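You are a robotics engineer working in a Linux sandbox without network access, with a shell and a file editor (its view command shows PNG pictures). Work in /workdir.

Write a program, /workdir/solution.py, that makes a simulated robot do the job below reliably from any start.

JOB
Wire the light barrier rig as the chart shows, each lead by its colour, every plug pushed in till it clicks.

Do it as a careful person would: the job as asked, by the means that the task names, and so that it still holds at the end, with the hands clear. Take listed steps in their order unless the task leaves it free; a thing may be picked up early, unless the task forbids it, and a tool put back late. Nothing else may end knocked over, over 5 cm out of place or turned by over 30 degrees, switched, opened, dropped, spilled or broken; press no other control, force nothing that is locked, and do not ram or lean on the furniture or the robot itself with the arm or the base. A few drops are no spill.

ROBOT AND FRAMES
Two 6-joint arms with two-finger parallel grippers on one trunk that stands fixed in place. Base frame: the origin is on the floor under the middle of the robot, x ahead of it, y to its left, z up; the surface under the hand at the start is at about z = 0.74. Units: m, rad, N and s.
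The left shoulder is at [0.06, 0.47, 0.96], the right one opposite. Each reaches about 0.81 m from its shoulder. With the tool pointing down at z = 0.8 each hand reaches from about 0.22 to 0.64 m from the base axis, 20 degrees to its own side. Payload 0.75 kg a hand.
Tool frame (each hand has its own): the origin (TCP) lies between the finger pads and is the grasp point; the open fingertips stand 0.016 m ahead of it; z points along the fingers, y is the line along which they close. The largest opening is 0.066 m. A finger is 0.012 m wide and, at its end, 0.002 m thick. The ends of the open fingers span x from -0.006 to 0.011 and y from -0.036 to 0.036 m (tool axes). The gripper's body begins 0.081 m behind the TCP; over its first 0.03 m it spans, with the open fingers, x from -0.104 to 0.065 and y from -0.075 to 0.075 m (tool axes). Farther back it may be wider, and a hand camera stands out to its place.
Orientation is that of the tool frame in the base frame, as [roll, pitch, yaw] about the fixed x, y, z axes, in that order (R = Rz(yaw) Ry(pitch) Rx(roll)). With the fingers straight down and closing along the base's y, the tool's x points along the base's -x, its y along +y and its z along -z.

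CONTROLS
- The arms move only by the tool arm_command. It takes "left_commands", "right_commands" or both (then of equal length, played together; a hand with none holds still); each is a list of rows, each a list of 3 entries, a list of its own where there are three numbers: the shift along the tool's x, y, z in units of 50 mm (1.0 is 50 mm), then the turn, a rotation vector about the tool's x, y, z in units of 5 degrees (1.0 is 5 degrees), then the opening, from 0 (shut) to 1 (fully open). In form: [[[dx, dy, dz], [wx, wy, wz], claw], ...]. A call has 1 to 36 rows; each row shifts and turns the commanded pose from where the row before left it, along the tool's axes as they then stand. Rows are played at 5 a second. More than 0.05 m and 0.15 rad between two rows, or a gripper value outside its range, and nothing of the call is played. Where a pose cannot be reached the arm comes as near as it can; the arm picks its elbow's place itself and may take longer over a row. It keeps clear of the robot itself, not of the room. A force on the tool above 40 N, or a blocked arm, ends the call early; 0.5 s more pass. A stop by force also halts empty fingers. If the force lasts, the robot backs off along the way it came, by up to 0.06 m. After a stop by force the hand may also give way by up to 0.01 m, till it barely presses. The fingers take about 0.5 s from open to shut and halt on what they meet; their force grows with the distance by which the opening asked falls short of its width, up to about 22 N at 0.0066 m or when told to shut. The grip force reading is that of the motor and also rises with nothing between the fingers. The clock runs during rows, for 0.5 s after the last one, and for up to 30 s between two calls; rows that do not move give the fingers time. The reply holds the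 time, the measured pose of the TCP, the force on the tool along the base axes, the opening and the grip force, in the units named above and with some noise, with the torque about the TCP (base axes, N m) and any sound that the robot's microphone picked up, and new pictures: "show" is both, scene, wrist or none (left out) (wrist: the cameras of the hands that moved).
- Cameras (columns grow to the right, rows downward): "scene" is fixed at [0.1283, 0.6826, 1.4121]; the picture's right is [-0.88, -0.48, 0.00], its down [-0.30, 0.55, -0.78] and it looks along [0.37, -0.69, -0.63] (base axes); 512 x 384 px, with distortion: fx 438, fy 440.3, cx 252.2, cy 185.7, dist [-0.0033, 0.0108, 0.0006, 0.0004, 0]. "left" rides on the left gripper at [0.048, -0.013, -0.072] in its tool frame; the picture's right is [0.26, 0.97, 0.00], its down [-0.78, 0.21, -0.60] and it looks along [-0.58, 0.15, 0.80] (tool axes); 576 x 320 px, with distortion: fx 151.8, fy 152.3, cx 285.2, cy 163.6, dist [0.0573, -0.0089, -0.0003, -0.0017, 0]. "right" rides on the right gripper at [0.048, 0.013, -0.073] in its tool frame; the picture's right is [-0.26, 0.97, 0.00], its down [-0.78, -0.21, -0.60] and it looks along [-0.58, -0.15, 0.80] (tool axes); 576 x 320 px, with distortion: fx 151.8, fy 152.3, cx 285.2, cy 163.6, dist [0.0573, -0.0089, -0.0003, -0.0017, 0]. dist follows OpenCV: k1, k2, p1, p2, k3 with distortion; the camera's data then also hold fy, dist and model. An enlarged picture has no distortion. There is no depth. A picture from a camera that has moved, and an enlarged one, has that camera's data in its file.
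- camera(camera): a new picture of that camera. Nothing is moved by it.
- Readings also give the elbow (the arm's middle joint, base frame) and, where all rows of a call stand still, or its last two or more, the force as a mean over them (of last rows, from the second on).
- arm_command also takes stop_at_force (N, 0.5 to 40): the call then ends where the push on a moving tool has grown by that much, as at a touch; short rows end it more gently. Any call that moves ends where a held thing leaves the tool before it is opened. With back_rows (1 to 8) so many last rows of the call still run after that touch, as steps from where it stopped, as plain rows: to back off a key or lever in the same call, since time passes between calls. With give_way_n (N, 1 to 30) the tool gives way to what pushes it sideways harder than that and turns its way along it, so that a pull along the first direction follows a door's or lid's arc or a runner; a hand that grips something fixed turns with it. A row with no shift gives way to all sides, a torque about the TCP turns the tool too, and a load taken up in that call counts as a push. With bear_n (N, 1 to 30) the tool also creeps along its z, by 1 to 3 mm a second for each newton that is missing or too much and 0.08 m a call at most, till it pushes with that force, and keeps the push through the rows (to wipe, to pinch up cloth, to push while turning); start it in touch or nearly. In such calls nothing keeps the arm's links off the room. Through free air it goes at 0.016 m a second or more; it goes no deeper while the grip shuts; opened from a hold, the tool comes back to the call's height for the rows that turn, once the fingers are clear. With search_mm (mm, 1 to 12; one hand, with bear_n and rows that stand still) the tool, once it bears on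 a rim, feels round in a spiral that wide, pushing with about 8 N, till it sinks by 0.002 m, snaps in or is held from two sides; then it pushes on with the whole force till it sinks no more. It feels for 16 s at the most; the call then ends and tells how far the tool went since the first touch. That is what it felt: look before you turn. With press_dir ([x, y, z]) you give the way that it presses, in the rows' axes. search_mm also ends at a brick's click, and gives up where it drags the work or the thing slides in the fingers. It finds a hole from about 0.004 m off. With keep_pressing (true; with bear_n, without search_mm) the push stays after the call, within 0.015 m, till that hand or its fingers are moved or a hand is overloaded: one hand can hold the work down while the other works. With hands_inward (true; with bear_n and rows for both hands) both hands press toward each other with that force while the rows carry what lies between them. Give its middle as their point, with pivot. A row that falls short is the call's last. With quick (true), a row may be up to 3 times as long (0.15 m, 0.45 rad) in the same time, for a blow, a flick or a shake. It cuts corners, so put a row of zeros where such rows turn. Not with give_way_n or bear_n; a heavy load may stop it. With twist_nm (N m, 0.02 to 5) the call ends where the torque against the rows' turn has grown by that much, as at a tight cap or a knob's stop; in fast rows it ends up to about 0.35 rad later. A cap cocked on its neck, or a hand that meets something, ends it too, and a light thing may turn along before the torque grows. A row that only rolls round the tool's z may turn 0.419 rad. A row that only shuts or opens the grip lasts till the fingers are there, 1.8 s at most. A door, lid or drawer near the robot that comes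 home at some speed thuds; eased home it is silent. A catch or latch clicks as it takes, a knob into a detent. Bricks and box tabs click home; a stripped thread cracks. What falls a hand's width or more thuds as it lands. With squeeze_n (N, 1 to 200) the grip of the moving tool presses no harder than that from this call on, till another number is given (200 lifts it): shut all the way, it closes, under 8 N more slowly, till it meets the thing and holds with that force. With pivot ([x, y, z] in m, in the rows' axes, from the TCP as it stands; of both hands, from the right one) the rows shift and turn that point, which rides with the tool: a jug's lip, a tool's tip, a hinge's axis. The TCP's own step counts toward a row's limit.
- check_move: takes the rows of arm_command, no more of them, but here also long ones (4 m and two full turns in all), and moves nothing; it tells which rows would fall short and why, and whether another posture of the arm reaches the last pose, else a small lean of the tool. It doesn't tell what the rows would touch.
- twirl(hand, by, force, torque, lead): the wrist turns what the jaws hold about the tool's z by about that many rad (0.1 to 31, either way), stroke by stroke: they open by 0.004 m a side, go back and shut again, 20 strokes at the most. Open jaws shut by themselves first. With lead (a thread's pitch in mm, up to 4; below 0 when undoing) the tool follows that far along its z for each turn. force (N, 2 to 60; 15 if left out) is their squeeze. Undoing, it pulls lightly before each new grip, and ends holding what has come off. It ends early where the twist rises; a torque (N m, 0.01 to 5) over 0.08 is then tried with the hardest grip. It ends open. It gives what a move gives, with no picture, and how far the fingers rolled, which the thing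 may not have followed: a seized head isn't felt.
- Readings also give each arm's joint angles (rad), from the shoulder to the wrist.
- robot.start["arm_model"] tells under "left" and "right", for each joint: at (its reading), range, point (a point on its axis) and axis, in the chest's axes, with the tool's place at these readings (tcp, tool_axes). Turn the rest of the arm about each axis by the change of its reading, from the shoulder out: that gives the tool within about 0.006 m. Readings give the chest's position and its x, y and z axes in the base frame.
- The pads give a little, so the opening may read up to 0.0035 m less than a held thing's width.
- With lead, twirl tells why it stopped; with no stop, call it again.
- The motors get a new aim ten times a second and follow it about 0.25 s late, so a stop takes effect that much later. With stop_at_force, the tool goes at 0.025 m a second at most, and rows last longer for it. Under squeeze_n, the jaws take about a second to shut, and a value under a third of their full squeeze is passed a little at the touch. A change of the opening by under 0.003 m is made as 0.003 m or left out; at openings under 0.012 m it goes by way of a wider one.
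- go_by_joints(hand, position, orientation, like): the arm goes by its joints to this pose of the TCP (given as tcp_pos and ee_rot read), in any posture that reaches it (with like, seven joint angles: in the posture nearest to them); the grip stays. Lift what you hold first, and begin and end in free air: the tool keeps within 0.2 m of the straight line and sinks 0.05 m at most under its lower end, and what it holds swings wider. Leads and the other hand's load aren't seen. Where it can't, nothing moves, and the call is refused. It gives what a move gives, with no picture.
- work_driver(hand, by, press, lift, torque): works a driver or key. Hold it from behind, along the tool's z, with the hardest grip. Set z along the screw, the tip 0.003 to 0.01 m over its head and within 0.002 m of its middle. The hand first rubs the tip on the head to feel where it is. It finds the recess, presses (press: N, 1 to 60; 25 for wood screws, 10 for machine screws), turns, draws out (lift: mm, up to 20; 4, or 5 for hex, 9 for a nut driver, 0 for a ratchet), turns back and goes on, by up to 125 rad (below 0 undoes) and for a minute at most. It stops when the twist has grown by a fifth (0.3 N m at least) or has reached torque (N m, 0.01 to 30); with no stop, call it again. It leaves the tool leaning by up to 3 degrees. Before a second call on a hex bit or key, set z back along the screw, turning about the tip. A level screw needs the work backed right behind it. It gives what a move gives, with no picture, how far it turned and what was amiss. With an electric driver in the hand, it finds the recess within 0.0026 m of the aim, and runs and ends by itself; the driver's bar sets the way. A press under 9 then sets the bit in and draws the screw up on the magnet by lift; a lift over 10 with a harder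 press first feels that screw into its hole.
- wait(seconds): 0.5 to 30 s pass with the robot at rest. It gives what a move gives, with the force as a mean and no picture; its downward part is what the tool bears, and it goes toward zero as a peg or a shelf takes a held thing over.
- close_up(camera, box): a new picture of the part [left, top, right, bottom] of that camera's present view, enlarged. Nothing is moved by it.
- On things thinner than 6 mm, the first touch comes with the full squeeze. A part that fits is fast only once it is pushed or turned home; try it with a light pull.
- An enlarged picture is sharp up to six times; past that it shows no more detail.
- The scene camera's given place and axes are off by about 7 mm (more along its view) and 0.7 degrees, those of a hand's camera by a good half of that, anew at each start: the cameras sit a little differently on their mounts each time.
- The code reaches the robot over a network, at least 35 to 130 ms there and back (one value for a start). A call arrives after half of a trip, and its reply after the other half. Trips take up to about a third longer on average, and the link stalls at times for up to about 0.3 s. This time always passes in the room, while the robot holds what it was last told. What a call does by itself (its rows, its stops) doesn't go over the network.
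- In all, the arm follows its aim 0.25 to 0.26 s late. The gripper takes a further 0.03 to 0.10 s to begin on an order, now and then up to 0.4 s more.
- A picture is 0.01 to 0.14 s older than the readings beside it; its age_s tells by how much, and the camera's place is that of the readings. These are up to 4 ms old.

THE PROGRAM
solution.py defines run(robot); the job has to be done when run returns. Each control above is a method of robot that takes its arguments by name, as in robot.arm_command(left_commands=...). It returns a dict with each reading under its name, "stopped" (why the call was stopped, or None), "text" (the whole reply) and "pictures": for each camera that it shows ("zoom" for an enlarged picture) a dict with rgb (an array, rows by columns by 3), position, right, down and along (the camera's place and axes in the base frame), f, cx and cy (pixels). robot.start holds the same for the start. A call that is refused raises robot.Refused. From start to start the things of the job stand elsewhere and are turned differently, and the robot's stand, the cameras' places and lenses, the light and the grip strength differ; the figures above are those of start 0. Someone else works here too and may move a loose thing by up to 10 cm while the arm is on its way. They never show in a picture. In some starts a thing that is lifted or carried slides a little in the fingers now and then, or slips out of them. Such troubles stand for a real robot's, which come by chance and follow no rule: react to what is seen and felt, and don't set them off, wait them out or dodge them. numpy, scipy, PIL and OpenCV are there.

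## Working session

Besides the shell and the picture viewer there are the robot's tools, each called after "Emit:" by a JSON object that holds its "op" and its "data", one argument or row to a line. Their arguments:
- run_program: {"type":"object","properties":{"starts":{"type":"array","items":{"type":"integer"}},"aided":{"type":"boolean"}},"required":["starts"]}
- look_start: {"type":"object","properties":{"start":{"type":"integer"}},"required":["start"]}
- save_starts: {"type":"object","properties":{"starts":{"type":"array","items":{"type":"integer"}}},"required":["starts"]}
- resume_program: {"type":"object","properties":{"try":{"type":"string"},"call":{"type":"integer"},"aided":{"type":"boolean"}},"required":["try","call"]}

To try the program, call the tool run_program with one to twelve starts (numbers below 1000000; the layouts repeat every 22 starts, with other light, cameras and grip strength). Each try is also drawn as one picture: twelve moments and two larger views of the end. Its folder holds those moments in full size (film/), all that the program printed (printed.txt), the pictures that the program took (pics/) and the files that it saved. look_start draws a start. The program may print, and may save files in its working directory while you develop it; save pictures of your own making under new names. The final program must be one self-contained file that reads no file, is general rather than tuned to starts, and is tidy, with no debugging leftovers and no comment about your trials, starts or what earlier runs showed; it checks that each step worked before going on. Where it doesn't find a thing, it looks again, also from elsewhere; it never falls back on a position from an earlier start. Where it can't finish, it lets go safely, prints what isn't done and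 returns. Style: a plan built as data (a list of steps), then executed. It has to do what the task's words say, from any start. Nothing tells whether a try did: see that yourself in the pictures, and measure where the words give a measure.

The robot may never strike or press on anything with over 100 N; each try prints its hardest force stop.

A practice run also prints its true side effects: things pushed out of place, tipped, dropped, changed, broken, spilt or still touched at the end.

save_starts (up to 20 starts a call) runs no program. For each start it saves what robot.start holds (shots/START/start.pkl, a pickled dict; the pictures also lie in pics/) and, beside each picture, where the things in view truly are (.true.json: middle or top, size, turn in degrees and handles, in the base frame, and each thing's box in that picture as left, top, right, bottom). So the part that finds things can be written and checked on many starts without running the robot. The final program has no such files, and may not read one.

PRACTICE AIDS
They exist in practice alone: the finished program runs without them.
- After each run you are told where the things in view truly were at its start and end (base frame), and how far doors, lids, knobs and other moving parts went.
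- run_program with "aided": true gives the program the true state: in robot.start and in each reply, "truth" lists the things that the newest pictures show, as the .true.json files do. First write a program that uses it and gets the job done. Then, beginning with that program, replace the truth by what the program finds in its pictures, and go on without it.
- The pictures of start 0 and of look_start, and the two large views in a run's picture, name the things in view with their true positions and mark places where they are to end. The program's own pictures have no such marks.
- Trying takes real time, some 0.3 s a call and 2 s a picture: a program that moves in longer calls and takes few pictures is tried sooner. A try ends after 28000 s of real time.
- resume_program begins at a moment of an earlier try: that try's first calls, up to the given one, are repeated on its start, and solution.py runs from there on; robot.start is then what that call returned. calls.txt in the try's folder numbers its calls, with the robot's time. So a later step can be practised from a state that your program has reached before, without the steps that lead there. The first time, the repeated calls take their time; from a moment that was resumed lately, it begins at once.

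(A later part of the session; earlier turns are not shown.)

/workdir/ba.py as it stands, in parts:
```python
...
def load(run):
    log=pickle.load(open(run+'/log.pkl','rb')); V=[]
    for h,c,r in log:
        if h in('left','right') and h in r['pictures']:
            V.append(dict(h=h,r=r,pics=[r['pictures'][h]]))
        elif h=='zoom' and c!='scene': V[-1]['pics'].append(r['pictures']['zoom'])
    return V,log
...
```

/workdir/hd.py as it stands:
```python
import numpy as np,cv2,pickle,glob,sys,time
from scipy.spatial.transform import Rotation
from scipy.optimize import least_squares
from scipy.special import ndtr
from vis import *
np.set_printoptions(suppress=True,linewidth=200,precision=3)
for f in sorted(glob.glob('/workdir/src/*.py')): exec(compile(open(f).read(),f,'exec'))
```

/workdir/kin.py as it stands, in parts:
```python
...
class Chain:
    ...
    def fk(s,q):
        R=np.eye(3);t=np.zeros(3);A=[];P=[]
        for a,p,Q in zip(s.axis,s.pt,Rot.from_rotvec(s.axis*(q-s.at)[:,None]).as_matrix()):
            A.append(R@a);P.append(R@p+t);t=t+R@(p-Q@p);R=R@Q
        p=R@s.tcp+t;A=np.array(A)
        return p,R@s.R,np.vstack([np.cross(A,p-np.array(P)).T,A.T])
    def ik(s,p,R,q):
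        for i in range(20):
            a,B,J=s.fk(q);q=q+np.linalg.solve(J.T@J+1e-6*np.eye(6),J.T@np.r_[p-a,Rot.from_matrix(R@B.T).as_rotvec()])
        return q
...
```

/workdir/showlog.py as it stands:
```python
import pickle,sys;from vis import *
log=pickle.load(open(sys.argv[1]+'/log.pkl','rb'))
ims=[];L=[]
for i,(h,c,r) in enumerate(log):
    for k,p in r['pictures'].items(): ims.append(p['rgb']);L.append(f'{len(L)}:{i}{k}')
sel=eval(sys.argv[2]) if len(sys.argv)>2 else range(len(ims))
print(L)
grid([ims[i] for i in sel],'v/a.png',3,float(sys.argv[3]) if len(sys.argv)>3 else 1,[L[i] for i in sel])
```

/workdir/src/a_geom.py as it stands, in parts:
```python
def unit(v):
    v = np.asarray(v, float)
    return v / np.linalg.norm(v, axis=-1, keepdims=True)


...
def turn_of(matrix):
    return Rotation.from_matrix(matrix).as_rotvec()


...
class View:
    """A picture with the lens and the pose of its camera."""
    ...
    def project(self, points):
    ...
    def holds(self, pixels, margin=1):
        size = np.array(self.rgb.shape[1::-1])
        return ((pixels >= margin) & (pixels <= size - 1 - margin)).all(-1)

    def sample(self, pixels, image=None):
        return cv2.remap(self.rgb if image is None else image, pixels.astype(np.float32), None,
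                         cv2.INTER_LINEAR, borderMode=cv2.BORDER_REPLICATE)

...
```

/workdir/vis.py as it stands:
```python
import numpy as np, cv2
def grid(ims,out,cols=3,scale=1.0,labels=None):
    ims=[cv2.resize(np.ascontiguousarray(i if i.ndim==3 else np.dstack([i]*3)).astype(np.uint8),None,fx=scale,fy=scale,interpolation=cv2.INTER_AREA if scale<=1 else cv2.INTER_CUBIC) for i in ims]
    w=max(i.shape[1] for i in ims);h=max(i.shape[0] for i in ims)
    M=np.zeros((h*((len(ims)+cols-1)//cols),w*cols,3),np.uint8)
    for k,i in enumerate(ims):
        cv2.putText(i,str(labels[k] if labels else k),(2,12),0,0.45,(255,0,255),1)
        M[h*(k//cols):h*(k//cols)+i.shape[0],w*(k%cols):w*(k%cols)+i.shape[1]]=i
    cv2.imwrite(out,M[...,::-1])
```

Emit:
{"op": "run_program", "data": {
  "starts": [23,25,26,28,29,30,35,19,20,21,31,32],
  "aided": true
}}

```text
start 23: the program ran to its end; ended at 30 s after 40 calls; force stops 0; side effects: none; picture: runs/010_start23/film.png
truly, at the start (base frame, m): yellow lead middle [0.246, 0.322, 0.743]; yellow plug middle [0.285, 0.167, 0.747], turned -163.0 degrees; yellow plug middle [0.327, 0.185, 0.747], turned 32.0 degrees; orange lead middle [0.357, -0.259, 0.744]; orange plug middle [0.425, -0.113, 0.748], turned 164.0 degrees; orange plug middle [0.452, -0.135, 0.748], turned -35.0 degrees; black lead middle [0.432, 0.205, 0.743]; black plug middle [0.437, 0.045, 0.747], turned 179.0 degrees; black plug middle [0.482, 0.053, 0.747], turned -178.0 degrees; purple lead middle [0.363, -0.114, 0.743]; purple plug middle [0.274, 0.019, 0.747], turned -160.0 degrees; purple plug middle [0.316, 0.039, 0.747], turned -155.0 degrees; wiring chart middle [0.743, -0.01, 0.873], turned -79.0 degrees
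truly, at the end (base frame, m): yellow lead middle [0.246, 0.322, 0.743]; yellow plug middle [0.285, 0.167, 0.747], turned -163.0 degrees; yellow plug middle [0.327, 0.185, 0.747], turned 32.0 degrees; orange lead middle [0.357, -0.259, 0.744]; orange plug middle [0.425, -0.113, 0.748], turned 164.0 degrees; orange plug middle [0.452, -0.135, 0.748], turned -35.0 degrees; black lead middle [0.432, 0.205, 0.743]; black plug middle [0.437, 0.045, 0.747], turned 179.0 degrees; black plug middle [0.482, 0.053, 0.747], turned -178.0 degrees; purple lead middle [0.363, -0.114, 0.743]; purple plug middle [0.274, 0.019, 0.747], turned -160.0 degrees; purple plug middle [0.316, 0.039, 0.747], turned -155.0 degrees; wiring chart middle [0.743, -0.01, 0.873], turned -79.0 degrees

start 25: the program ran to its end; ended at 30 s after 40 calls; force stops 0; side effects: none; picture: runs/010_start25/film.png
truly, at the start (base frame, m): yellow lead middle [0.274, 0.339, 0.743]; yellow plug middle [0.211, 0.192, 0.747], turned 157.0 degrees; yellow plug middle [0.256, 0.18, 0.747], turned -5.0 degrees; orange lead middle [0.41, -0.189, 0.743]; orange plug middle [0.32, -0.064, 0.747], turned -150.0 degrees; orange plug middle [0.357, -0.038, 0.747], turned 38.0 degrees; black lead middle [0.428, 0.305, 0.743]; black plug middle [0.359, 0.166, 0.747], turned 139.0 degrees; black plug middle [0.399, 0.145, 0.747], turned 150.0 degrees; purple lead middle [0.28, -0.297, 0.743]; purple plug middle [0.237, -0.143, 0.747], turned 32.0 degrees; wiring chart middle [0.668, -0.07, 0.873], turned -90.0 degrees
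truly, at the end (base frame, m): yellow lead middle [0.274, 0.339, 0.743]; yellow plug middle [0.211, 0.192, 0.747], turned 157.0 degrees; yellow plug middle [0.256, 0.18, 0.747], turned -5.0 degrees; orange lead middle [0.41, -0.189, 0.743]; orange plug middle [0.32, -0.064, 0.747], turned -150.0 degrees; orange plug middle [0.357, -0.038, 0.747], turned 38.0 degrees; black lead middle [0.428, 0.305, 0.743]; purple lead middle [0.28, -0.297, 0.743]; purple plug middle [0.237, -0.143, 0.747], turned 32.0 degrees; wiring chart middle [0.668, -0.07, 0.873], turned -90.0 degrees

start 26: the program ran to its end; ended at 28 s after 40 calls; force stops 0; side effects: none; picture: runs/010_start26/film.png
truly, at the start (base frame, m): yellow lead middle [0.235, 0.14, 0.743]; yellow plug middle [0.258, -0.018, 0.747], turned -167.0 degrees; yellow plug middle [0.302, -0.005, 0.747], turned -174.0 degrees; orange lead middle [0.363, -0.254, 0.743]; orange plug middle [0.384, -0.093, 0.747], turned 146.0 degrees; orange plug middle [0.424, -0.116, 0.747], turned -26.0 degrees; black lead middle [0.365, 0.153, 0.743]; black plug middle [0.385, -0.006, 0.747], turned -176.0 degrees; black plug middle [0.429, 0.006, 0.747], turned -172.0 degrees; purple lead middle [0.307, -0.447, 0.743]; purple plug middle [0.275, -0.291, 0.747], turned 174.0 degrees; purple plug middle [0.321, -0.288, 0.747], turned 10.0 degrees; wiring chart middle [0.723, -0.13, 0.873], turned -88.0 degrees
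truly, at the end (base frame, m): yellow lead middle [0.235, 0.14, 0.743]; yellow plug middle [0.258, -0.018, 0.747], turned -167.0 degrees; yellow plug middle [0.302, -0.005, 0.747], turned -174.0 degrees; orange lead middle [0.363, -0.254, 0.743]; orange plug middle [0.384, -0.093, 0.747], turned 146.0 degrees; orange plug middle [0.424, -0.116, 0.747], turned -26.0 degrees; black lead middle [0.365, 0.153, 0.743]; black plug middle [0.385, -0.006, 0.747], turned -176.0 degrees; black plug middle [0.429, 0.006, 0.747], turned -172.0 degrees; purple lead middle [0.307, -0.447, 0.743]; purple plug middle [0.275, -0.291, 0.747], turned 174.0 degrees; purple plug middle [0.321, -0.288, 0.747], turned 10.0 degrees; wiring chart middle [0.723, -0.13, 0.873], turned -88.0 degrees

start 28: the program ran to its end; ended at 30 s after 40 calls; force stops 0; side effects: none; picture: runs/010_start28/film.png
truly, at the start (base frame, m): yellow lead middle [0.358, 0.191, 0.743]; yellow plug middle [0.3, 0.043, 0.747], turned 163.0 degrees; yellow plug middle [0.344, 0.031, 0.747], turned 0.0 degrees; orange lead middle [0.357, -0.286, 0.744]; orange plug middle [0.442, -0.151, 0.747], turned -32.0 degrees; orange plug middle [0.469, -0.175, 0.747], turned 6.0 degrees; black lead middle [0.399, 0.26, 0.744]; black plug middle [0.422, 0.1, 0.747], turned 10.0 degrees; black plug middle [0.449, 0.112, 0.747], turned 12.0 degrees; purple lead middle [0.329, -0.235, 0.745]; purple plug middle [0.299, -0.077, 0.747], turned -179.0 degrees; purple plug middle [0.345, -0.077, 0.747], turned 142.0 degrees
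truly, at the end (base frame, m): yellow lead middle [0.358, 0.191, 0.743]; yellow plug middle [0.3, 0.043, 0.747], turned 163.0 degrees; yellow plug middle [0.344, 0.031, 0.747], turned 0.0 degrees; orange lead middle [0.357, -0.286, 0.744]; orange plug middle [0.442, -0.151, 0.747], turned -32.0 degrees; orange plug middle [0.469, -0.175, 0.747], turned 6.0 degrees; black lead middle [0.399, 0.26, 0.744]; black plug middle [0.422, 0.1, 0.747], turned 10.0 degrees; black plug middle [0.449, 0.112, 0.747], turned 12.0 degrees; purple lead middle [0.329, -0.235, 0.745]; purple plug middle [0.299, -0.077, 0.747], turned -179.0 degrees; purple plug middle [0.345, -0.077, 0.747], turned 142.0 degrees; wiring chart middle [0.745, 0.093, 0.873], turned -99.0 degrees

start 29: the program ran to its end; ended at 32 s after 40 calls; force stops 0; side effects: none; picture: runs/010_start29/film.png
truly, at the start (base frame, m): yellow lead middle [0.46, 0.162, 0.743]; yellow plug middle [0.362, 0.043, 0.747], turned 149.0 degrees; yellow plug middle [0.397, 0.011, 0.747], turned -27.0 degrees; orange lead middle [0.507, -0.243, 0.743]; orange plug middle [0.445, -0.101, 0.747], turned -160.0 degrees; orange plug middle [0.486, -0.082, 0.747], turned 28.0 degrees; black lead middle [0.526, 0.303, 0.744]; black plug middle [0.47, 0.155, 0.748], turned -16.0 degrees; black plug middle [0.515, 0.141, 0.747], turned 158.0 degrees; purple lead middle [0.294, -0.255, 0.743]; purple plug middle [0.333, -0.1, 0.747], turned 151.0 degrees; purple plug middle [0.375, -0.117, 0.747], turned -16.0 degrees
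truly, at the end (base frame, m): yellow lead middle [0.46, 0.162, 0.743]; yellow plug middle [0.362, 0.043, 0.747], turned 149.0 degrees; yellow plug middle [0.397, 0.011, 0.747], turned -27.0 degrees; orange lead middle [0.507, -0.243, 0.743]; orange plug middle [0.445, -0.101, 0.747], turned -160.0 degrees; orange plug middle [0.486, -0.082, 0.747], turned 28.0 degrees; black lead middle [0.526, 0.303, 0.744]; black plug middle [0.47, 0.155, 0.748], turned -16.0 degrees; black plug middle [0.515, 0.141, 0.747], turned 158.0 degrees; purple lead middle [0.294, -0.255, 0.743]; purple plug middle [0.333, -0.1, 0.747], turned 151.0 degrees; purple plug middle [0.375, -0.117, 0.747], turned -16.0 degrees; wiring chart middle [0.757, -0.068, 0.873], turned -92.0 degrees

start 30: the program ran to its end; ended at 32 s after 40 calls; force stops 0; side effects: none; picture: runs/010_start30/film.png
truly, at the start (base frame, m): yellow lead middle [0.277, 0.315, 0.743]; yellow plug middle [0.276, 0.155, 0.747], turned -179.0 degrees; yellow plug middle [0.322, 0.162, 0.747], turned 29.0 degrees; orange lead middle [0.444, -0.22, 0.743]; orange plug middle [0.427, -0.061, 0.747], turned 173.0 degrees; orange plug middle [0.473, -0.063, 0.747], turned 9.0 degrees; black lead middle [0.411, 0.415, 0.743]; black plug middle [0.481, 0.271, 0.747], turned -157.0 degrees; black plug middle [0.519, 0.297, 0.747], turned -154.0 degrees; purple lead middle [0.387, -0.079, 0.743]; purple plug middle [0.42, 0.062, 0.747], turned 176.0 degrees; purple plug middle [0.465, 0.062, 0.747], turned 6.0 degrees
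truly, at the end (base frame, m): yellow lead middle [0.277, 0.315, 0.743]; yellow plug middle [0.276, 0.155, 0.747], turned -179.0 degrees; yellow plug middle [0.322, 0.162, 0.747], turned 29.0 degrees; orange lead middle [0.444, -0.22, 0.743]; orange plug middle [0.427, -0.061, 0.747], turned 173.0 degrees; orange plug middle [0.473, -0.063, 0.747], turned 9.0 degrees; black lead middle [0.411, 0.415, 0.743]; black plug middle [0.481, 0.271, 0.747], turned -157.0 degrees; black plug middle [0.519, 0.297, 0.747], turned -154.0 degrees; purple lead middle [0.387, -0.079, 0.743]; purple plug middle [0.42, 0.062, 0.747], turned 176.0 degrees; purple plug middle [0.465, 0.062, 0.747], turned 6.0 degrees; wiring chart middle [0.793, 0.098, 0.873], turned -83.0 degrees

start 35: the program ran to its end; ended at 30 s after 40 calls; force stops 0; side effects: none; picture: runs/010_start35/film.png
truly, at the start (base frame, m): yellow lead middle [0.328, 0.349, 0.743]; yellow plug middle [0.298, 0.187, 0.747], turned 34.0 degrees; yellow plug middle [0.348, 0.195, 0.748], turned -180.0 degrees; orange lead middle [0.334, -0.183, 0.743]; orange plug middle [0.401, -0.038, 0.747], turned 140.0 degrees; orange plug middle [0.439, -0.063, 0.747], turned -26.0 degrees; black lead middle [0.336, 0.328, 0.745]; black plug middle [0.398, 0.174, 0.747], turned 40.0 degrees; black plug middle [0.435, 0.211, 0.747], turned -157.0 degrees; purple lead middle [0.418, -0.087, 0.748]; purple plug middle [0.316, 0.033, 0.747], turned -153.0 degrees; purple plug middle [0.355, 0.056, 0.747], turned 36.0 degrees
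truly, at the end (base frame, m): yellow lead middle [0.328, 0.349, 0.743]; yellow plug middle [0.298, 0.187, 0.747], turned 34.0 degrees; yellow plug middle [0.348, 0.195, 0.748], turned -180.0 degrees; orange lead middle [0.334, -0.183, 0.743]; orange plug middle [0.401, -0.038, 0.747], turned 140.0 degrees; black lead middle [0.336, 0.328, 0.745]; black plug middle [0.398, 0.174, 0.747], turned 40.0 degrees; black plug middle [0.435, 0.211, 0.747], turned -157.0 degrees; purple lead middle [0.418, -0.087, 0.748]; purple plug middle [0.316, 0.033, 0.747], turned -153.0 degrees; purple plug middle [0.355, 0.056, 0.747], turned 36.0 degrees; wiring chart middle [0.71, 0.013, 0.873], turned -96.0 degrees

start 19: the program ran to its end; ended at 33 s after 40 calls; force stops 0; side effects: none; picture: runs/010_start19/film.png
truly, at the start (base frame, m): yellow lead middle [0.239, 0.301, 0.743]; yellow plug middle [0.212, 0.143, 0.747], turned 171.0 degrees; yellow plug middle [0.259, 0.142, 0.747], turned 9.0 degrees; orange lead middle [0.27, -0.149, 0.743]; orange plug middle [0.275, 0.012, 0.747], turned 144.0 degrees; orange plug middle [0.314, -0.011, 0.747], turned -27.0 degrees; black lead middle [0.434, 0.369, 0.743]; black plug middle [0.394, 0.214, 0.747], turned 162.0 degrees; black plug middle [0.44, 0.209, 0.747], turned 166.0 degrees; purple lead middle [0.225, -0.27, 0.743]; purple plug middle [0.187, -0.114, 0.747], turned 178.0 degrees; purple plug middle [0.233, -0.11, 0.747], turned 14.0 degrees; wiring chart middle [0.685, 0.093, 0.873], turned -97.0 degrees
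truly, at the end (base frame, m): yellow lead middle [0.239, 0.301, 0.743]; yellow plug middle [0.212, 0.143, 0.747], turned 171.0 degrees; yellow plug middle [0.259, 0.142, 0.747], turned 9.0 degrees; orange lead middle [0.27, -0.149, 0.743]; orange plug middle [0.275, 0.012, 0.747], turned 144.0 degrees; orange plug middle [0.314, -0.011, 0.747], turned -27.0 degrees; black lead middle [0.434, 0.369, 0.743]; black plug middle [0.394, 0.214, 0.747], turned 162.0 degrees; black plug middle [0.44, 0.209, 0.747], turned 166.0 degrees; purple lead middle [0.225, -0.27, 0.743]; purple plug middle [0.187, -0.114, 0.747], turned 178.0 degrees; purple plug middle [0.233, -0.11, 0.747], turned 14.0 degrees; wiring chart middle [0.685, 0.093, 0.873], turned -97.0 degrees

start 20: the program ran to its end; ended at 31 s after 40 calls; force stops 0; side effects: none; picture: runs/010_start20/film.png
truly, at the start (base frame, m): yellow lead middle [0.335, 0.34, 0.743]; yellow plug middle [0.246, 0.207, 0.747], turned 147.0 degrees; yellow plug middle [0.288, 0.188, 0.747], turned -15.0 degrees; orange lead middle [0.336, -0.233, 0.744]; orange plug middle [0.373, -0.084, 0.747], turned 157.0 degrees; orange plug middle [0.418, -0.089, 0.747], turned 151.0 degrees; black lead middle [0.454, 0.267, 0.744]; black plug middle [0.38, 0.14, 0.747], turned 143.0 degrees; black plug middle [0.419, 0.112, 0.747], turned -34.0 degrees; purple lead middle [0.263, -0.249, 0.744]; purple plug middle [0.245, -0.09, 0.747], turned 1.0 degrees; purple plug middle [0.291, -0.092, 0.747], turned -2.0 degrees; wiring chart middle [0.713, 0.196, 0.873], turned -93.0 degrees
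truly, at the end (base frame, m): yellow lead middle [0.335, 0.34, 0.743]; yellow plug middle [0.288, 0.188, 0.747], turned -15.0 degrees; orange lead middle [0.336, -0.233, 0.744]; orange plug middle [0.373, -0.084, 0.747], turned 157.0 degrees; orange plug middle [0.418, -0.089, 0.747], turned 151.0 degrees; black lead middle [0.454, 0.267, 0.744]; black plug middle [0.38, 0.14, 0.747], turned 143.0 degrees; black plug middle [0.419, 0.112, 0.747], turned -34.0 degrees; purple lead middle [0.263, -0.249, 0.744]; purple plug middle [0.245, -0.09, 0.747], turned 1.0 degrees; purple plug middle [0.291, -0.092, 0.747], turned -2.0 degrees; wiring chart middle [0.713, 0.196, 0.873], turned -93.0 degrees

start 21: the program ran to its end; ended at 29 s after 40 calls; force stops 0; side effects: none; picture: runs/010_start21/film.png
truly, at the start (base frame, m): yellow lead middle [0.244, 0.31, 0.743]; yellow plug middle [0.211, 0.154, 0.747], turned 168.0 degrees; yellow plug middle [0.257, 0.151, 0.747], turned 6.0 degrees; orange lead middle [0.469, -0.106, 0.765]; orange plug middle [0.361, 0.003, 0.747], turned -151.0 degrees; orange plug middle [0.398, 0.029, 0.747], turned 37.0 degrees; black lead middle [0.406, 0.343, 0.743]; black plug middle [0.347, 0.2, 0.747], turned 143.0 degrees; black plug middle [0.389, 0.182, 0.747], turned 154.0 degrees; purple lead middle [0.292, -0.306, 0.743]; purple plug middle [0.283, -0.147, 0.747], turned 167.0 degrees; purple plug middle [0.328, -0.151, 0.747], turned 3.0 degrees; wiring chart middle [0.656, 0.068, 0.873], turned -91.0 degrees
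truly, at the end (base frame, m): yellow lead middle [0.244, 0.31, 0.743]; yellow plug middle [0.211, 0.154, 0.747], turned 168.0 degrees; yellow plug middle [0.257, 0.151, 0.747], turned 6.0 degrees; orange lead middle [0.469, -0.106, 0.765]; orange plug middle [0.361, 0.003, 0.747], turned -151.0 degrees; orange plug middle [0.398, 0.029, 0.747], turned 37.0 degrees; black lead middle [0.406, 0.343, 0.743]; black plug middle [0.347, 0.2, 0.747], turned 143.0 degrees; black plug middle [0.389, 0.182, 0.747], turned 154.0 degrees; purple lead middle [0.292, -0.306, 0.743]; purple plug middle [0.283, -0.147, 0.747], turned 167.0 degrees; purple plug middle [0.328, -0.151, 0.747], turned 3.0 degrees; wiring chart middle [0.656, 0.068, 0.873], turned -91.0 degrees

start 31: the program ran to its end; ended at 29 s after 40 calls; force stops 0; side effects: none; picture: runs/010_start31/film.png
truly, at the start (base frame, m): yellow lead middle [0.275, 0.315, 0.742]; yellow plug middle [0.324, 0.163, 0.747], turned -155.0 degrees; yellow plug middle [0.365, 0.183, 0.747], turned -155.0 degrees; orange lead middle [0.49, -0.333, 0.743]; orange plug middle [0.441, -0.181, 0.747], turned -178.0 degrees; orange plug middle [0.486, -0.173, 0.747], turned 18.0 degrees; black lead middle [0.5, 0.198, 0.743]; black plug middle [0.415, 0.067, 0.747], turned 133.0 degrees; black plug middle [0.453, 0.042, 0.747], turned 144.0 degrees; purple lead middle [0.393, -0.348, 0.743]; purple plug middle [0.329, -0.201, 0.747], turned -172.0 degrees; purple plug middle [0.373, -0.189, 0.747], turned 23.0 degrees
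truly, at the end (base frame, m): yellow lead middle [0.275, 0.315, 0.742]; yellow plug middle [0.324, 0.163, 0.747], turned -155.0 degrees; yellow plug middle [0.365, 0.183, 0.747], turned -155.0 degrees; orange lead middle [0.49, -0.333, 0.743]; orange plug middle [0.441, -0.181, 0.747], turned -178.0 degrees; orange plug middle [0.486, -0.173, 0.747], turned 18.0 degrees; black lead middle [0.5, 0.198, 0.743]; black plug middle [0.415, 0.067, 0.747], turned 133.0 degrees; black plug middle [0.453, 0.042, 0.747], turned 144.0 degrees; purple lead middle [0.393, -0.348, 0.743]; purple plug middle [0.329, -0.201, 0.747], turned -172.0 degrees; purple plug middle [0.373, -0.189, 0.747], turned 23.0 degrees; wiring chart middle [0.758, -0.059, 0.873], turned -77.0 degrees

start 32: the program ran to its end; ended at 31 s after 40 calls; force stops 0; side effects: none; picture: runs/010_start32/film.png
truly, at the start (base frame, m): yellow lead middle [0.241, 0.26, 0.744]; yellow plug middle [0.219, 0.114, 0.747], turned 17.0 degrees; yellow plug middle [0.272, 0.094, 0.747], turned 6.0 degrees; orange lead middle [0.433, -0.325, 0.743]; orange plug middle [0.407, -0.167, 0.747], turned 174.0 degrees; orange plug middle [0.453, -0.166, 0.747], turned 9.0 degrees; black lead middle [0.263, 0.238, 0.748]; black plug middle [0.315, 0.096, 0.747], turned -163.0 degrees; black plug middle [0.353, 0.102, 0.747], turned -146.0 degrees; purple lead middle [0.291, -0.253, 0.743]; purple plug middle [0.244, -0.1, 0.747], turned -179.0 degrees; purple plug middle [0.289, -0.093, 0.747], turned 17.0 degrees; wiring chart middle [0.688, -0.088, 0.873], turned -86.0 degrees
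truly, at the end (base frame, m): yellow lead middle [0.241, 0.26, 0.744]; yellow plug middle [0.219, 0.114, 0.747], turned 17.0 degrees; yellow plug middle [0.272, 0.094, 0.747], turned 6.0 degrees; orange lead middle [0.433, -0.325, 0.743]; orange plug middle [0.407, -0.167, 0.747], turned 174.0 degrees; orange plug middle [0.453, -0.166, 0.747], turned 9.0 degrees; black lead middle [0.263, 0.238, 0.748]; black plug middle [0.315, 0.096, 0.747], turned -163.0 degrees; black plug middle [0.353, 0.102, 0.747], turned -146.0 degrees; purple lead middle [0.291, -0.253, 0.743]; purple plug middle [0.244, -0.1, 0.747], turned -179.0 degrees; purple plug middle [0.289, -0.093, 0.747], turned 17.0 degrees; wiring chart middle [0.688, -0.088, 0.873], turned -86.0 degrees
```

```bash
cd /workdir; python3 showlog.py runs/010_start19 "[3,6,8,9,10,11,12,15,16,19,20,21]" 0.9
```

```text
['0:0scene', '1:0right', '2:0left', '3:2left', '4:3zoom', '5:4zoom', '6:5zoom', '7:6left', '8:7zoom', '9:8left', '10:9zoom', '11:10zoom', '12:11left', '13:12zoom', '14:13zoom', '15:14zoom', '16:15left', '17:16zoom', '18:17zoom', '19:18zoom', '20:19left', '21:20zoom', '22:22right', '23:23zoom', '24:24zoom', '25:25zoom', '26:26right', '27:27zoom', '28:28right', '29:29zoom', '30:30zoom', '31:31right', '32:32zoom', '33:33zoom', '34:34zoom', '35:35right', '36:36zoom', '37:37zoom', '38:38zoom', '39:39right', '40:40zoom']
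```

View /workdir/v/a.png

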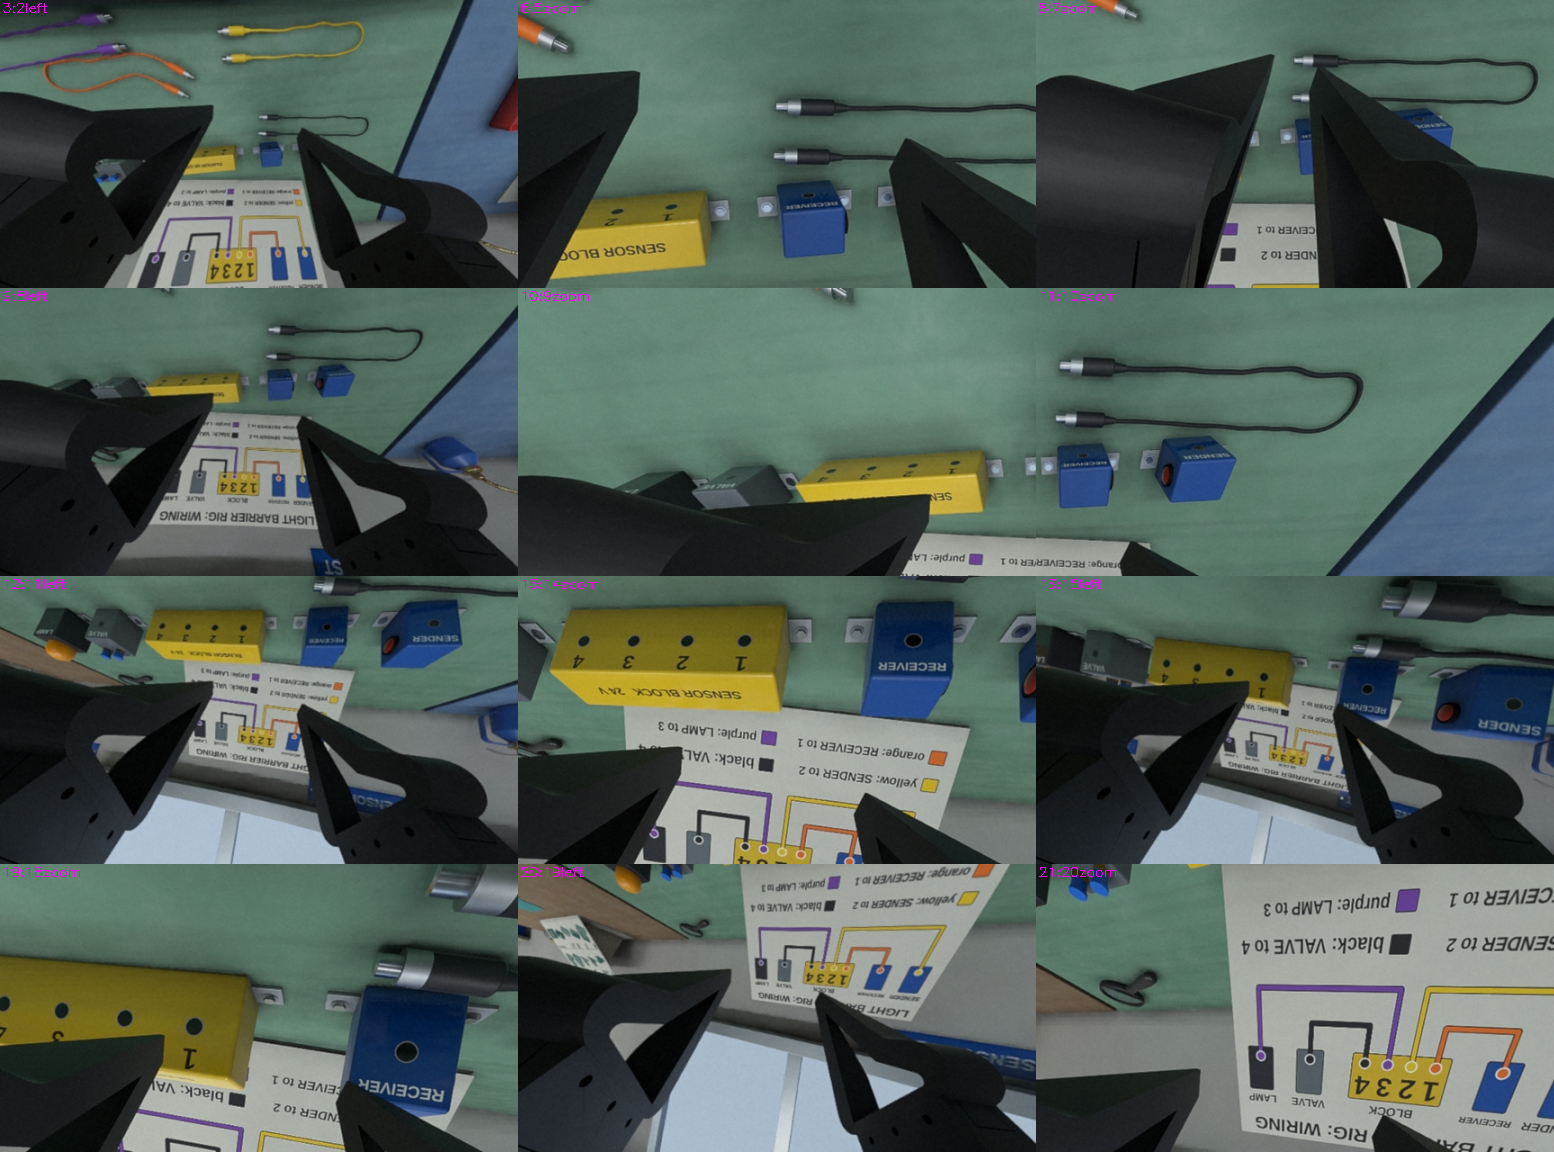

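```bash
cd /workdir; cat > t4.py <<'EOF'
from hd import *
from kin import Chain
for s in (0,1,4,20):
    V,P,g=pickle.load(open(f'runs/004_start{s}/ba.pkl','rb'));st=pickle.load(open(f'shots/{s}/start.pkl','rb'))
    C={h:Chain(st,h) for h in('left','right')}
    V=[v for v in V if v['n']>=45]
    def sk(v):return np.array([[0,-v[2],v[1]],[v[2],0,-v[0]],[-v[1],v[0],0]])
    for name,use in (('cam',[0]),('cam+shift',[0,4]),('cam+joint',[0,1]),('+sag',[0,1,2]),('+lash',[0,1,2,3])):
        A=[];b=[];pr=None
        for v in V:
            h=v['h'];ch=C[h];q=np.array(v['r'][h+'_joint angles'])[ch.k];p,R,J=ch.fk(q)
            Jc=np.vstack([J[3:],J[:3]+np.cross(J[3:].T,v['c']-p).T])
            tau=(J[:3]+np.cross(J[3:].T,-0.12*R[:,2]).T)[2]
            fr=J.T@np.r_[v['r'][h+'_contact_force'],0,0,0]
            blocks=[np.block([[R,np.zeros((3,3))],[-sk(v['c']-p)@R,R]]),Jc,Jc[:,1:5]*tau[1:5],Jc[:,:3]*np.tanh(fr[:3]),np.vstack([np.zeros((3,3)),np.eye(3)])]
            sig=[[.05]*3+[.005]*3,[.02]*6,[.1]*4,[.005]*3,[.01]*3]
            B=np.hstack([blocks[i] for i in use]);sg=np.concatenate([sig[i] for i in use])
            G=np.block([[np.eye(3),np.zeros((3,4))],[-sk(v['c']-[.4,0,.85]),np.eye(3),(v['c']-[.4,0,.85])[:,None]]])
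            A.append(np.hstack([G,B*(h=='left'),B*(h=='right')]));b.append(np.r_[turn_of(v['Rt']@v['R'].T),v['ct']-v['c']])
        w=np.tile([1/.003]*3+[1/.0007]*3,len(V));A=np.vstack(A);b=np.concatenate(b);pr=1/np.r_[[1]*7,sg,sg]
        x=np.linalg.solve((A*w[:,None]).T@(A*w[:,None])+np.diag(pr**2),(A*w[:,None]**2).T@b);e=(A@x-b).reshape(-1,6)
        print(s,len(V),name,np.degrees(e[:,:3].std(0)).round(2),(e[:,3:].std(0)*1e3).round(2),'scale',x[6].round(4))
        if name=='+sag': print((x[7:].reshape(2,-1)*1e3).round(0))
EOF
python3 t4.py
```

```text
0 29 cam [0.49 0.32 0.48] [1.12 1.19 1.24] scale 0.0014
0 29 cam+shift [0.46 0.31 0.47] [1.14 1.17 0.86] scale 0.0007
0 29 cam+joint [0.06 0.1  0.1 ] [0.33 0.53 0.49] scale 0.0011
0 29 +sag [0.06 0.09 0.1 ] [0.34 0.51 0.47] scale 0.0013
[[ -2.  -0. -35.   9.   1.  -3.  13.  -2.  -2. -28.  -1.   6.  -2.   2.  47. -30.]
 [ -7.  -4.  19.  -6.   1.   3. -17.  -1.  -8.  43.  27.   3.   2. -21. -29.   3.]]
0 29 +lash [0.06 0.09 0.1 ] [0.33 0.5  0.48] scale 0.0019
1 24 cam [0.3  0.2  0.34] [0.89 1.14 1.47] scale -0.0087
1 24 cam+shift [0.26 0.19 0.33] [0.54 0.94 0.65] scale -0.0086
1 24 cam+joint [0.05 0.06 0.06] [0.28 0.56 0.37] scale -0.0078
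1 24 +sag [0.05 0.07 0.07] [0.24 0.5  0.3 ] scale -0.0068
[[ -1.  -8.  23.  -2.  -2.  -4. -19.  -6.   8.  33.  19.  -4.   4.  -3.   3. -19.]
 [ -6.  -3.  14.   1.  -2.   0.  15.   8.  -4. -15.  -4.   2.  15.  -7. -32. -57.]]
1 24 +lash [0.05 0.07 0.06] [0.24 0.48 0.3 ] scale -0.0064
4 24 cam [0.41 0.64 0.45] [0.99 1.17 0.91] scale -0.0211
4 24 cam+shift [0.4  0.64 0.45] [0.98 1.07 0.68] scale -0.0227
4 24 cam+joint [0.07 0.05 0.07] [0.33 0.36 0.43] scale -0.0215
4 24 +sag [0.07 0.05 0.06] [0.31 0.36 0.42] scale -0.021
[[  1.  -9.  49.  -3.   6.  -1.  -5.  -4.   5.  -1. -16.  -8.   4. -28.   7. -20.]
 [-11. -10.  -9.   2.  -0.  -5. -17.  -5.   7.  50. -14.  -2.   3.  -8. -44.  22.]]
4 24 +lash [0.06 0.06 0.07] [0.24 0.35 0.38] scale -0.0209
20 25 cam [0.45 0.34 0.42] [1.24 0.91 0.77] scale -0.0132
20 25 cam+shift [0.45 0.34 0.42] [1.15 0.82 0.7 ] scale -0.0147
20 25 cam+joint [0.07 0.14 0.06] [0.33 0.36 0.42] scale -0.0115
20 25 +sag [0.07 0.14 0.06] [0.33 0.35 0.4 ] scale -0.0116
[[  1.  -1. -19.   0.   2.  -2.  -9.   0.  -5.  38.   8.   3.  -2. -10.   2.   8.]
 [  2.   7. -52.  -2.   1.   2.  -7.  -8.   8.  11.   6.  -8.  -8.  -7. -17.  19.]]
20 25 +lash [0.06 0.14 0.06] [0.34 0.33 0.4 ] scale -0.0114
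```

```bash
cd /workdir; cat > t5.py <<'EOF'
from hd import *
from kin import Chain
ch=Chain(pickle.load(open('shots/0/start.pkl','rb')),'left')
for run,a,b in (('007',5,15),('005',6,11)):
    log=[l for l in pickle.load(open(f'runs/{run}_start0/log.pkl','rb')) if l[0]=='left']
    for h,c,r in log[a:b]:
        q=np.array(r[h+'_joint angles'])[ch.k];Rm=Rotation.from_euler('xyz',r[h+'_ee_rot']).as_matrix();q=ch.ik(np.array(r[h+'_tcp_pos']),Rm,q);p,R,J=ch.fk(q)
        Jt=J[:3]+np.cross(J[3:].T,R@[0,0,.01]).T
        print('lag',((ch.ik(*c,q)-q)*1e3).round(0),r[h+'_contact_force'],r[h+'_moment'],(J.T@np.r_[r[h+'_contact_force'],r[h+'_moment']]).round(2))
    print(q);print(Jt)
EOF
python3 t5.py
```

```text
lag [ -6.  21.  -4. -16.  -2.  -1.] [-12.4, 4.1, 2.6] [-0.11, -0.35, -0.1] [-0.04  0.65  4.03  0.05  2.   -0.07]
lag [ -5.  22.  -4. -17.  -4.   0.] [-12.1, 4.1, 2.6] [-0.05, -0.34, -0.05] [-0.18  0.6   3.87  0.02  1.99 -0.04]
lag [ -8.  26.  -8. -20. -15.  -3.] [-19.6, 5.3, 6.7] [-0.07, -0.32, -0.02] [ 0.3  -0.15  5.59  0.22  3.25 -0.  ]
lag [ -9.  20. -10. -24. -19.   1.] [-22.8, 5.7, 6.0] [-0.1, -0.3, 0.0] [0.54 0.85 7.05 0.37 3.92 0.03]
lag [-12.  21. -16. -22. -19.  -5.] [-24.8, 7.3, 6.5] [-0.06, -0.3, 0.03] [0.04 1.07 7.85 0.28 4.41 0.05]
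lag [-13.  17. -17. -25. -26.  -4.] [-28.3, 8.1, 5.5] [-0.04, -0.25, 0.02] [0.17 2.34 9.56 0.35 5.22 0.03]
lag [-15.  15. -19. -24. -29.  -6.] [-30.5, 8.1, 6.3] [-0.07, -0.23, 0.03] [ 0.47  2.38 10.15  0.48  5.61  0.05]
lag [-17.  16. -24. -24. -33.  -9.] [-33.1, 8.6, 6.5] [-0.07, -0.2, 0.04] [ 0.6   2.82 11.12  0.56  6.15  0.06]
lag [-18.  17. -30. -26. -33. -11.] [-37.2, 9.9, 8.2] [-0.09, -0.19, 0.09] [ 0.51  2.78 12.29  0.62  6.95  0.11]
lag [-20.  21. -37. -25. -38. -14.] [7.8, -1.9, 2.7] [0.0, 0.36, 0.06] [-0.27 -2.52 -3.46 -0.06 -1.32  0.05]
[ 0.319  0.677  1.568 -0.112  0.708  0.444]
[[-0.145 -0.186 -0.373 -0.052 -0.189 -0.   ]
 [-0.488  0.061  0.123 -0.126  0.081  0.   ]
 [ 0.    -0.509 -0.274 -0.012 -0.039 -0.   ]]
lag [ -1.   6.   2.  -2. -15.  -0.] [-5.0, 4.2, 4.2] [0.16, 0.24, -0.13] [ 0.47 -0.3   2.04 -0.13  1.45 -0.07]
lag [ -1.   5.   3.  -4. -16.  -1.] [-5.6, 5.5, 5.1] [0.18, 0.23, -0.13] [ 0.27 -0.4   2.42 -0.22  1.65 -0.07]
lag [ -0.  10.   0.  -5. -15.  -1.] [-7.8, 7.3, 9.8] [0.25, 0.18, -0.09] [ 0.39 -1.85  2.58 -0.2   2.04 -0.04]
lag [  2.  21.   1.  -4. -26.  -8.] [-13.3, 14.1, 22.9] [0.51, -0.03, 0.02] [-0.02 -5.86  3.24 -0.4   3.15  0.  ]
lag [  4.  31.   0.  -0. -33. -17.] [-14.1, 16.7, 30.6] [0.65, -0.04, 0.12] [-0.66 -8.7   2.54 -0.41  3.32  0.09]
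[ 0.729  0.562  1.886  0.377  0.533 -1.052]
[[-0.323 -0.157 -0.323 -0.043 -0.191  0.   ]
 [-0.303  0.14   0.288 -0.094  0.082  0.   ]
 [-0.    -0.442 -0.231  0.025 -0.026 -0.   ]]
```

```bash
cd /workdir; cat > t6.py <<'EOF'
from hd import *
def toolview(r,h,p):
    v=View(p);R=Rotation.from_euler('xyz',r[h+'_ee_rot']).as_matrix();w=View(r['pictures'][h]);v.axes=R.T@w.axes;v.origin=R.T@(w.origin-r[h+'_tcp_pos']);v.g=cv2.GaussianBlur(np.clip(v.rgb.max(2),35,95),(0,0),1.0);return v
cams=[]
for f in sorted(glob.glob('runs/010*/log.pkl')):
    log=pickle.load(open(f,'rb'))
    for h,o in(('left',0),('right',20)):
        cams.append([(toolview(log[2+o][2],h,log[5+o][2]['pictures']['zoom']),log[2+o][2][h+'_opening']),(toolview(log[6+o][2],h,log[7+o][2]['pictures']['zoom']),log[6+o][2][h+'_opening']),(toolview(log[15+o][2],h,log[15+o][2]['pictures'][h]),0.066),(toolview(log[6+o][2],h,log[6+o][2]['pictures'][h]),log[6+o][2][h+'_opening'])])
print(np.mean([c[0][0].origin for c in cams[::2]],0)*1e3,np.mean([c[0][0].origin for c in cams[1::2]],0)*1e3)
M=np.array([[16,14,-15],[9,1.5,16],[9,0,16],[-4,0,16],[-9,2,-15.]])*1e-3
t=np.linspace(.1,.9,10)[:,None]
def pts(M,w):
    P=[];T=[]
    for s in(1,-1):
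        Q=(M+[0,w/2,0])*[1,s,1]
        for a,b in((0,1),(2,3),(3,4)): P.append(Q[a]+t*(Q[b]-Q[a]));T.append(np.tile(unit(Q[b]-Q[a])*s,(len(t),1)))
    return np.vstack(P),np.vstack(T)
def pn(v,M,w,d):
    P,T=pts(M,w);u=v.project(P-d);tt=unit(v.project(P-d+T*1e-4)-u);return u,np.c_[-tt[:,1],tt[:,0]]
D=[]
G=np.mgrid[-9:10,-9:10,-9:10].reshape(3,-1).T*1e-3
for c in cams:
    v,w=c[0];u,n=pn(v,M,w,0);U=v.project(pts(M,w)[0][None]-G[:,None]);D.append(G[((v.sample(U+n*4,v.g)-v.sample(U-n*4,v.g))*v.holds(U)).sum(1).argmax()])
D=np.array(D)
free=[(0,0),(0,1),(1,0),(1,1),(2,1),(3,0),(4,0),(4,1)]
for it in range(8):
    obs=[];rng=14 if it<3 else 5
    for k,c in enumerate(cams):
        for v,w in c[:2]:
            u,n=pn(v,M,w,D[k]);s=np.arange(-rng,rng,.25);g=np.gradient(v.sample(u[:,None]+s[None,:,None]*n[:,None],v.g),axis=1);g=cv2.GaussianBlur(g,(9,1),2)
            ok=(g.max(1)>1.5)&v.holds(u,5)
            if w<.03: ok&=(pts(M,w)[0][:,1]*v.origin[1]<0)|(np.arange(60)%30<10)
            obs.append((k,v,w,u+s[g.argmax(1),None]*n,n*ok[:,None]))
    def un(x):
        N=M.copy()
        for f,a in zip(free,x):N[f]+=a*1e-3
        N[2,0]=N[1,0];N[3,1]=N[2,1]
        return N,D+x[len(free):].reshape(-1,3)*1e-3
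    def res(x):
        N,E=un(x);return np.concatenate([((v.project(pts(N,w)[0]-E[k])-u)*n).sum(1) for k,v,w,u,n in obs]+[E.ravel()/0.003])
    r=least_squares(res,np.zeros(len(free)+D.size),loss='cauchy',f_scale=2 if it<3 else .7,max_nfev=8);M,D=un(r.x)
print(M*1e3,np.median(abs(r.fun)));print((D*1e3).round(1).T)
pickle.dump((M,D),open('v/fing.pkl','wb'))
X=np.mgrid[-30:45,-2:50,-70:20].transpose(1,2,3,0)*1e-3;bad=np.zeros(X.shape[:3])
for c,d in zip(cams,D):
    for v,w in c[2:]:
        for s in(1,-1):
            u=v.project(((X+[0,w/2,0])*[1,s,1]-d).reshape(75*52,90,3));bad+=((v.sample(u,v.g)>93)&v.holds(u)).reshape(bad.shape)
for z in range(15,-70,-5):
    k=X[:,:,z+70][bad[:,:,z+70]<=2]*1e3
    if len(k):print(z,k.min(0)[:2],k.max(0)[:2],k[(k[:,0]+k[:,1]).argmax()])
EOF
time python3 t6.py
```

```text
[ 48.129 -12.787 -71.484] [ 48.493  12.814 -72.611]
[[ 14.692  15.755 -15.   ]
 [  8.686   1.597  16.   ]
 [  8.686   0.016  16.   ]
 [ -1.185   0.016  16.   ]
 [-12.619   3.182 -15.   ]] 0.24755381145888317
[[  0.5  -1.6   1.6  -2.   -1.9  -0.7   3.5   3.6   3.2  -1.8  -1.1  -7.    3.6 -13.7   1.3  -2.3  -4.5   4.    3.5  -1.5   0.8  -2.7   0.8   2.6]
 [ -0.4   4.1   1.8   1.6  -2.7  -1.2  -2.8   4.3   6.8  -4.1   0.3   1.   -3.7  -2.2   1.1   1.1   2.4   2.4  -4.9   0.   -0.3  -5.9  -3.3   1.9]
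 [ -5.1  -0.8  -1.7   1.6  -4.3   3.3  -0.6  -0.8   2.4  -0.6  -2.5   8.7  -2.    7.8   0.9   4.4   0.1  -7.5  -6.7   0.1   8.5   2.1  -5.6  -2.3]]
15 [-30.   0.] [ 9. 48.] [-24.  46.  15.]
10 [-30.   0.] [11. 49.] [-21.  49.  10.]
5 [-30.   1.] [12. 49.] [-17.  49.   5.]
0 [-30.   1.] [13. 49.] [-12.  49.   0.]
-5 [-30.   2.] [15. 49.] [-10.  49.  -5.]
-10 [-30.   2.] [16. 49.] [ -7.  49. -10.]
-15 [-30.   3.] [18. 49.] [ -5.  49. -15.]
-20 [-30.   3.] [19. 49.] [  1.  45. -20.]
-25 [-30.   4.] [20. 49.] [  3.  44. -25.]
-30 [-30.   4.] [21. 47.] [ 11.  38. -30.]
-35 [-30.   5.] [23. 43.] [ 14.  36. -35.]
-40 [-30.   5.] [24. 39.] [ 21.  31. -40.]
-45 [-30.   6.] [26. 36.] [ 24.  29. -45.]
-50 [-30.   6.] [44. 49.] [ 44.  49. -50.]
-55 [-30.   7.] [44. 49.] [ 44.  49. -55.]
-60 [-30.  -2.] [44. 49.] [ 44.  49. -60.]
-65 [-30.  -2.] [44. 49.] [ 44.  49. -65.]
real	0m52.756s
user	0m49.606s
sys	0m1.041s
```

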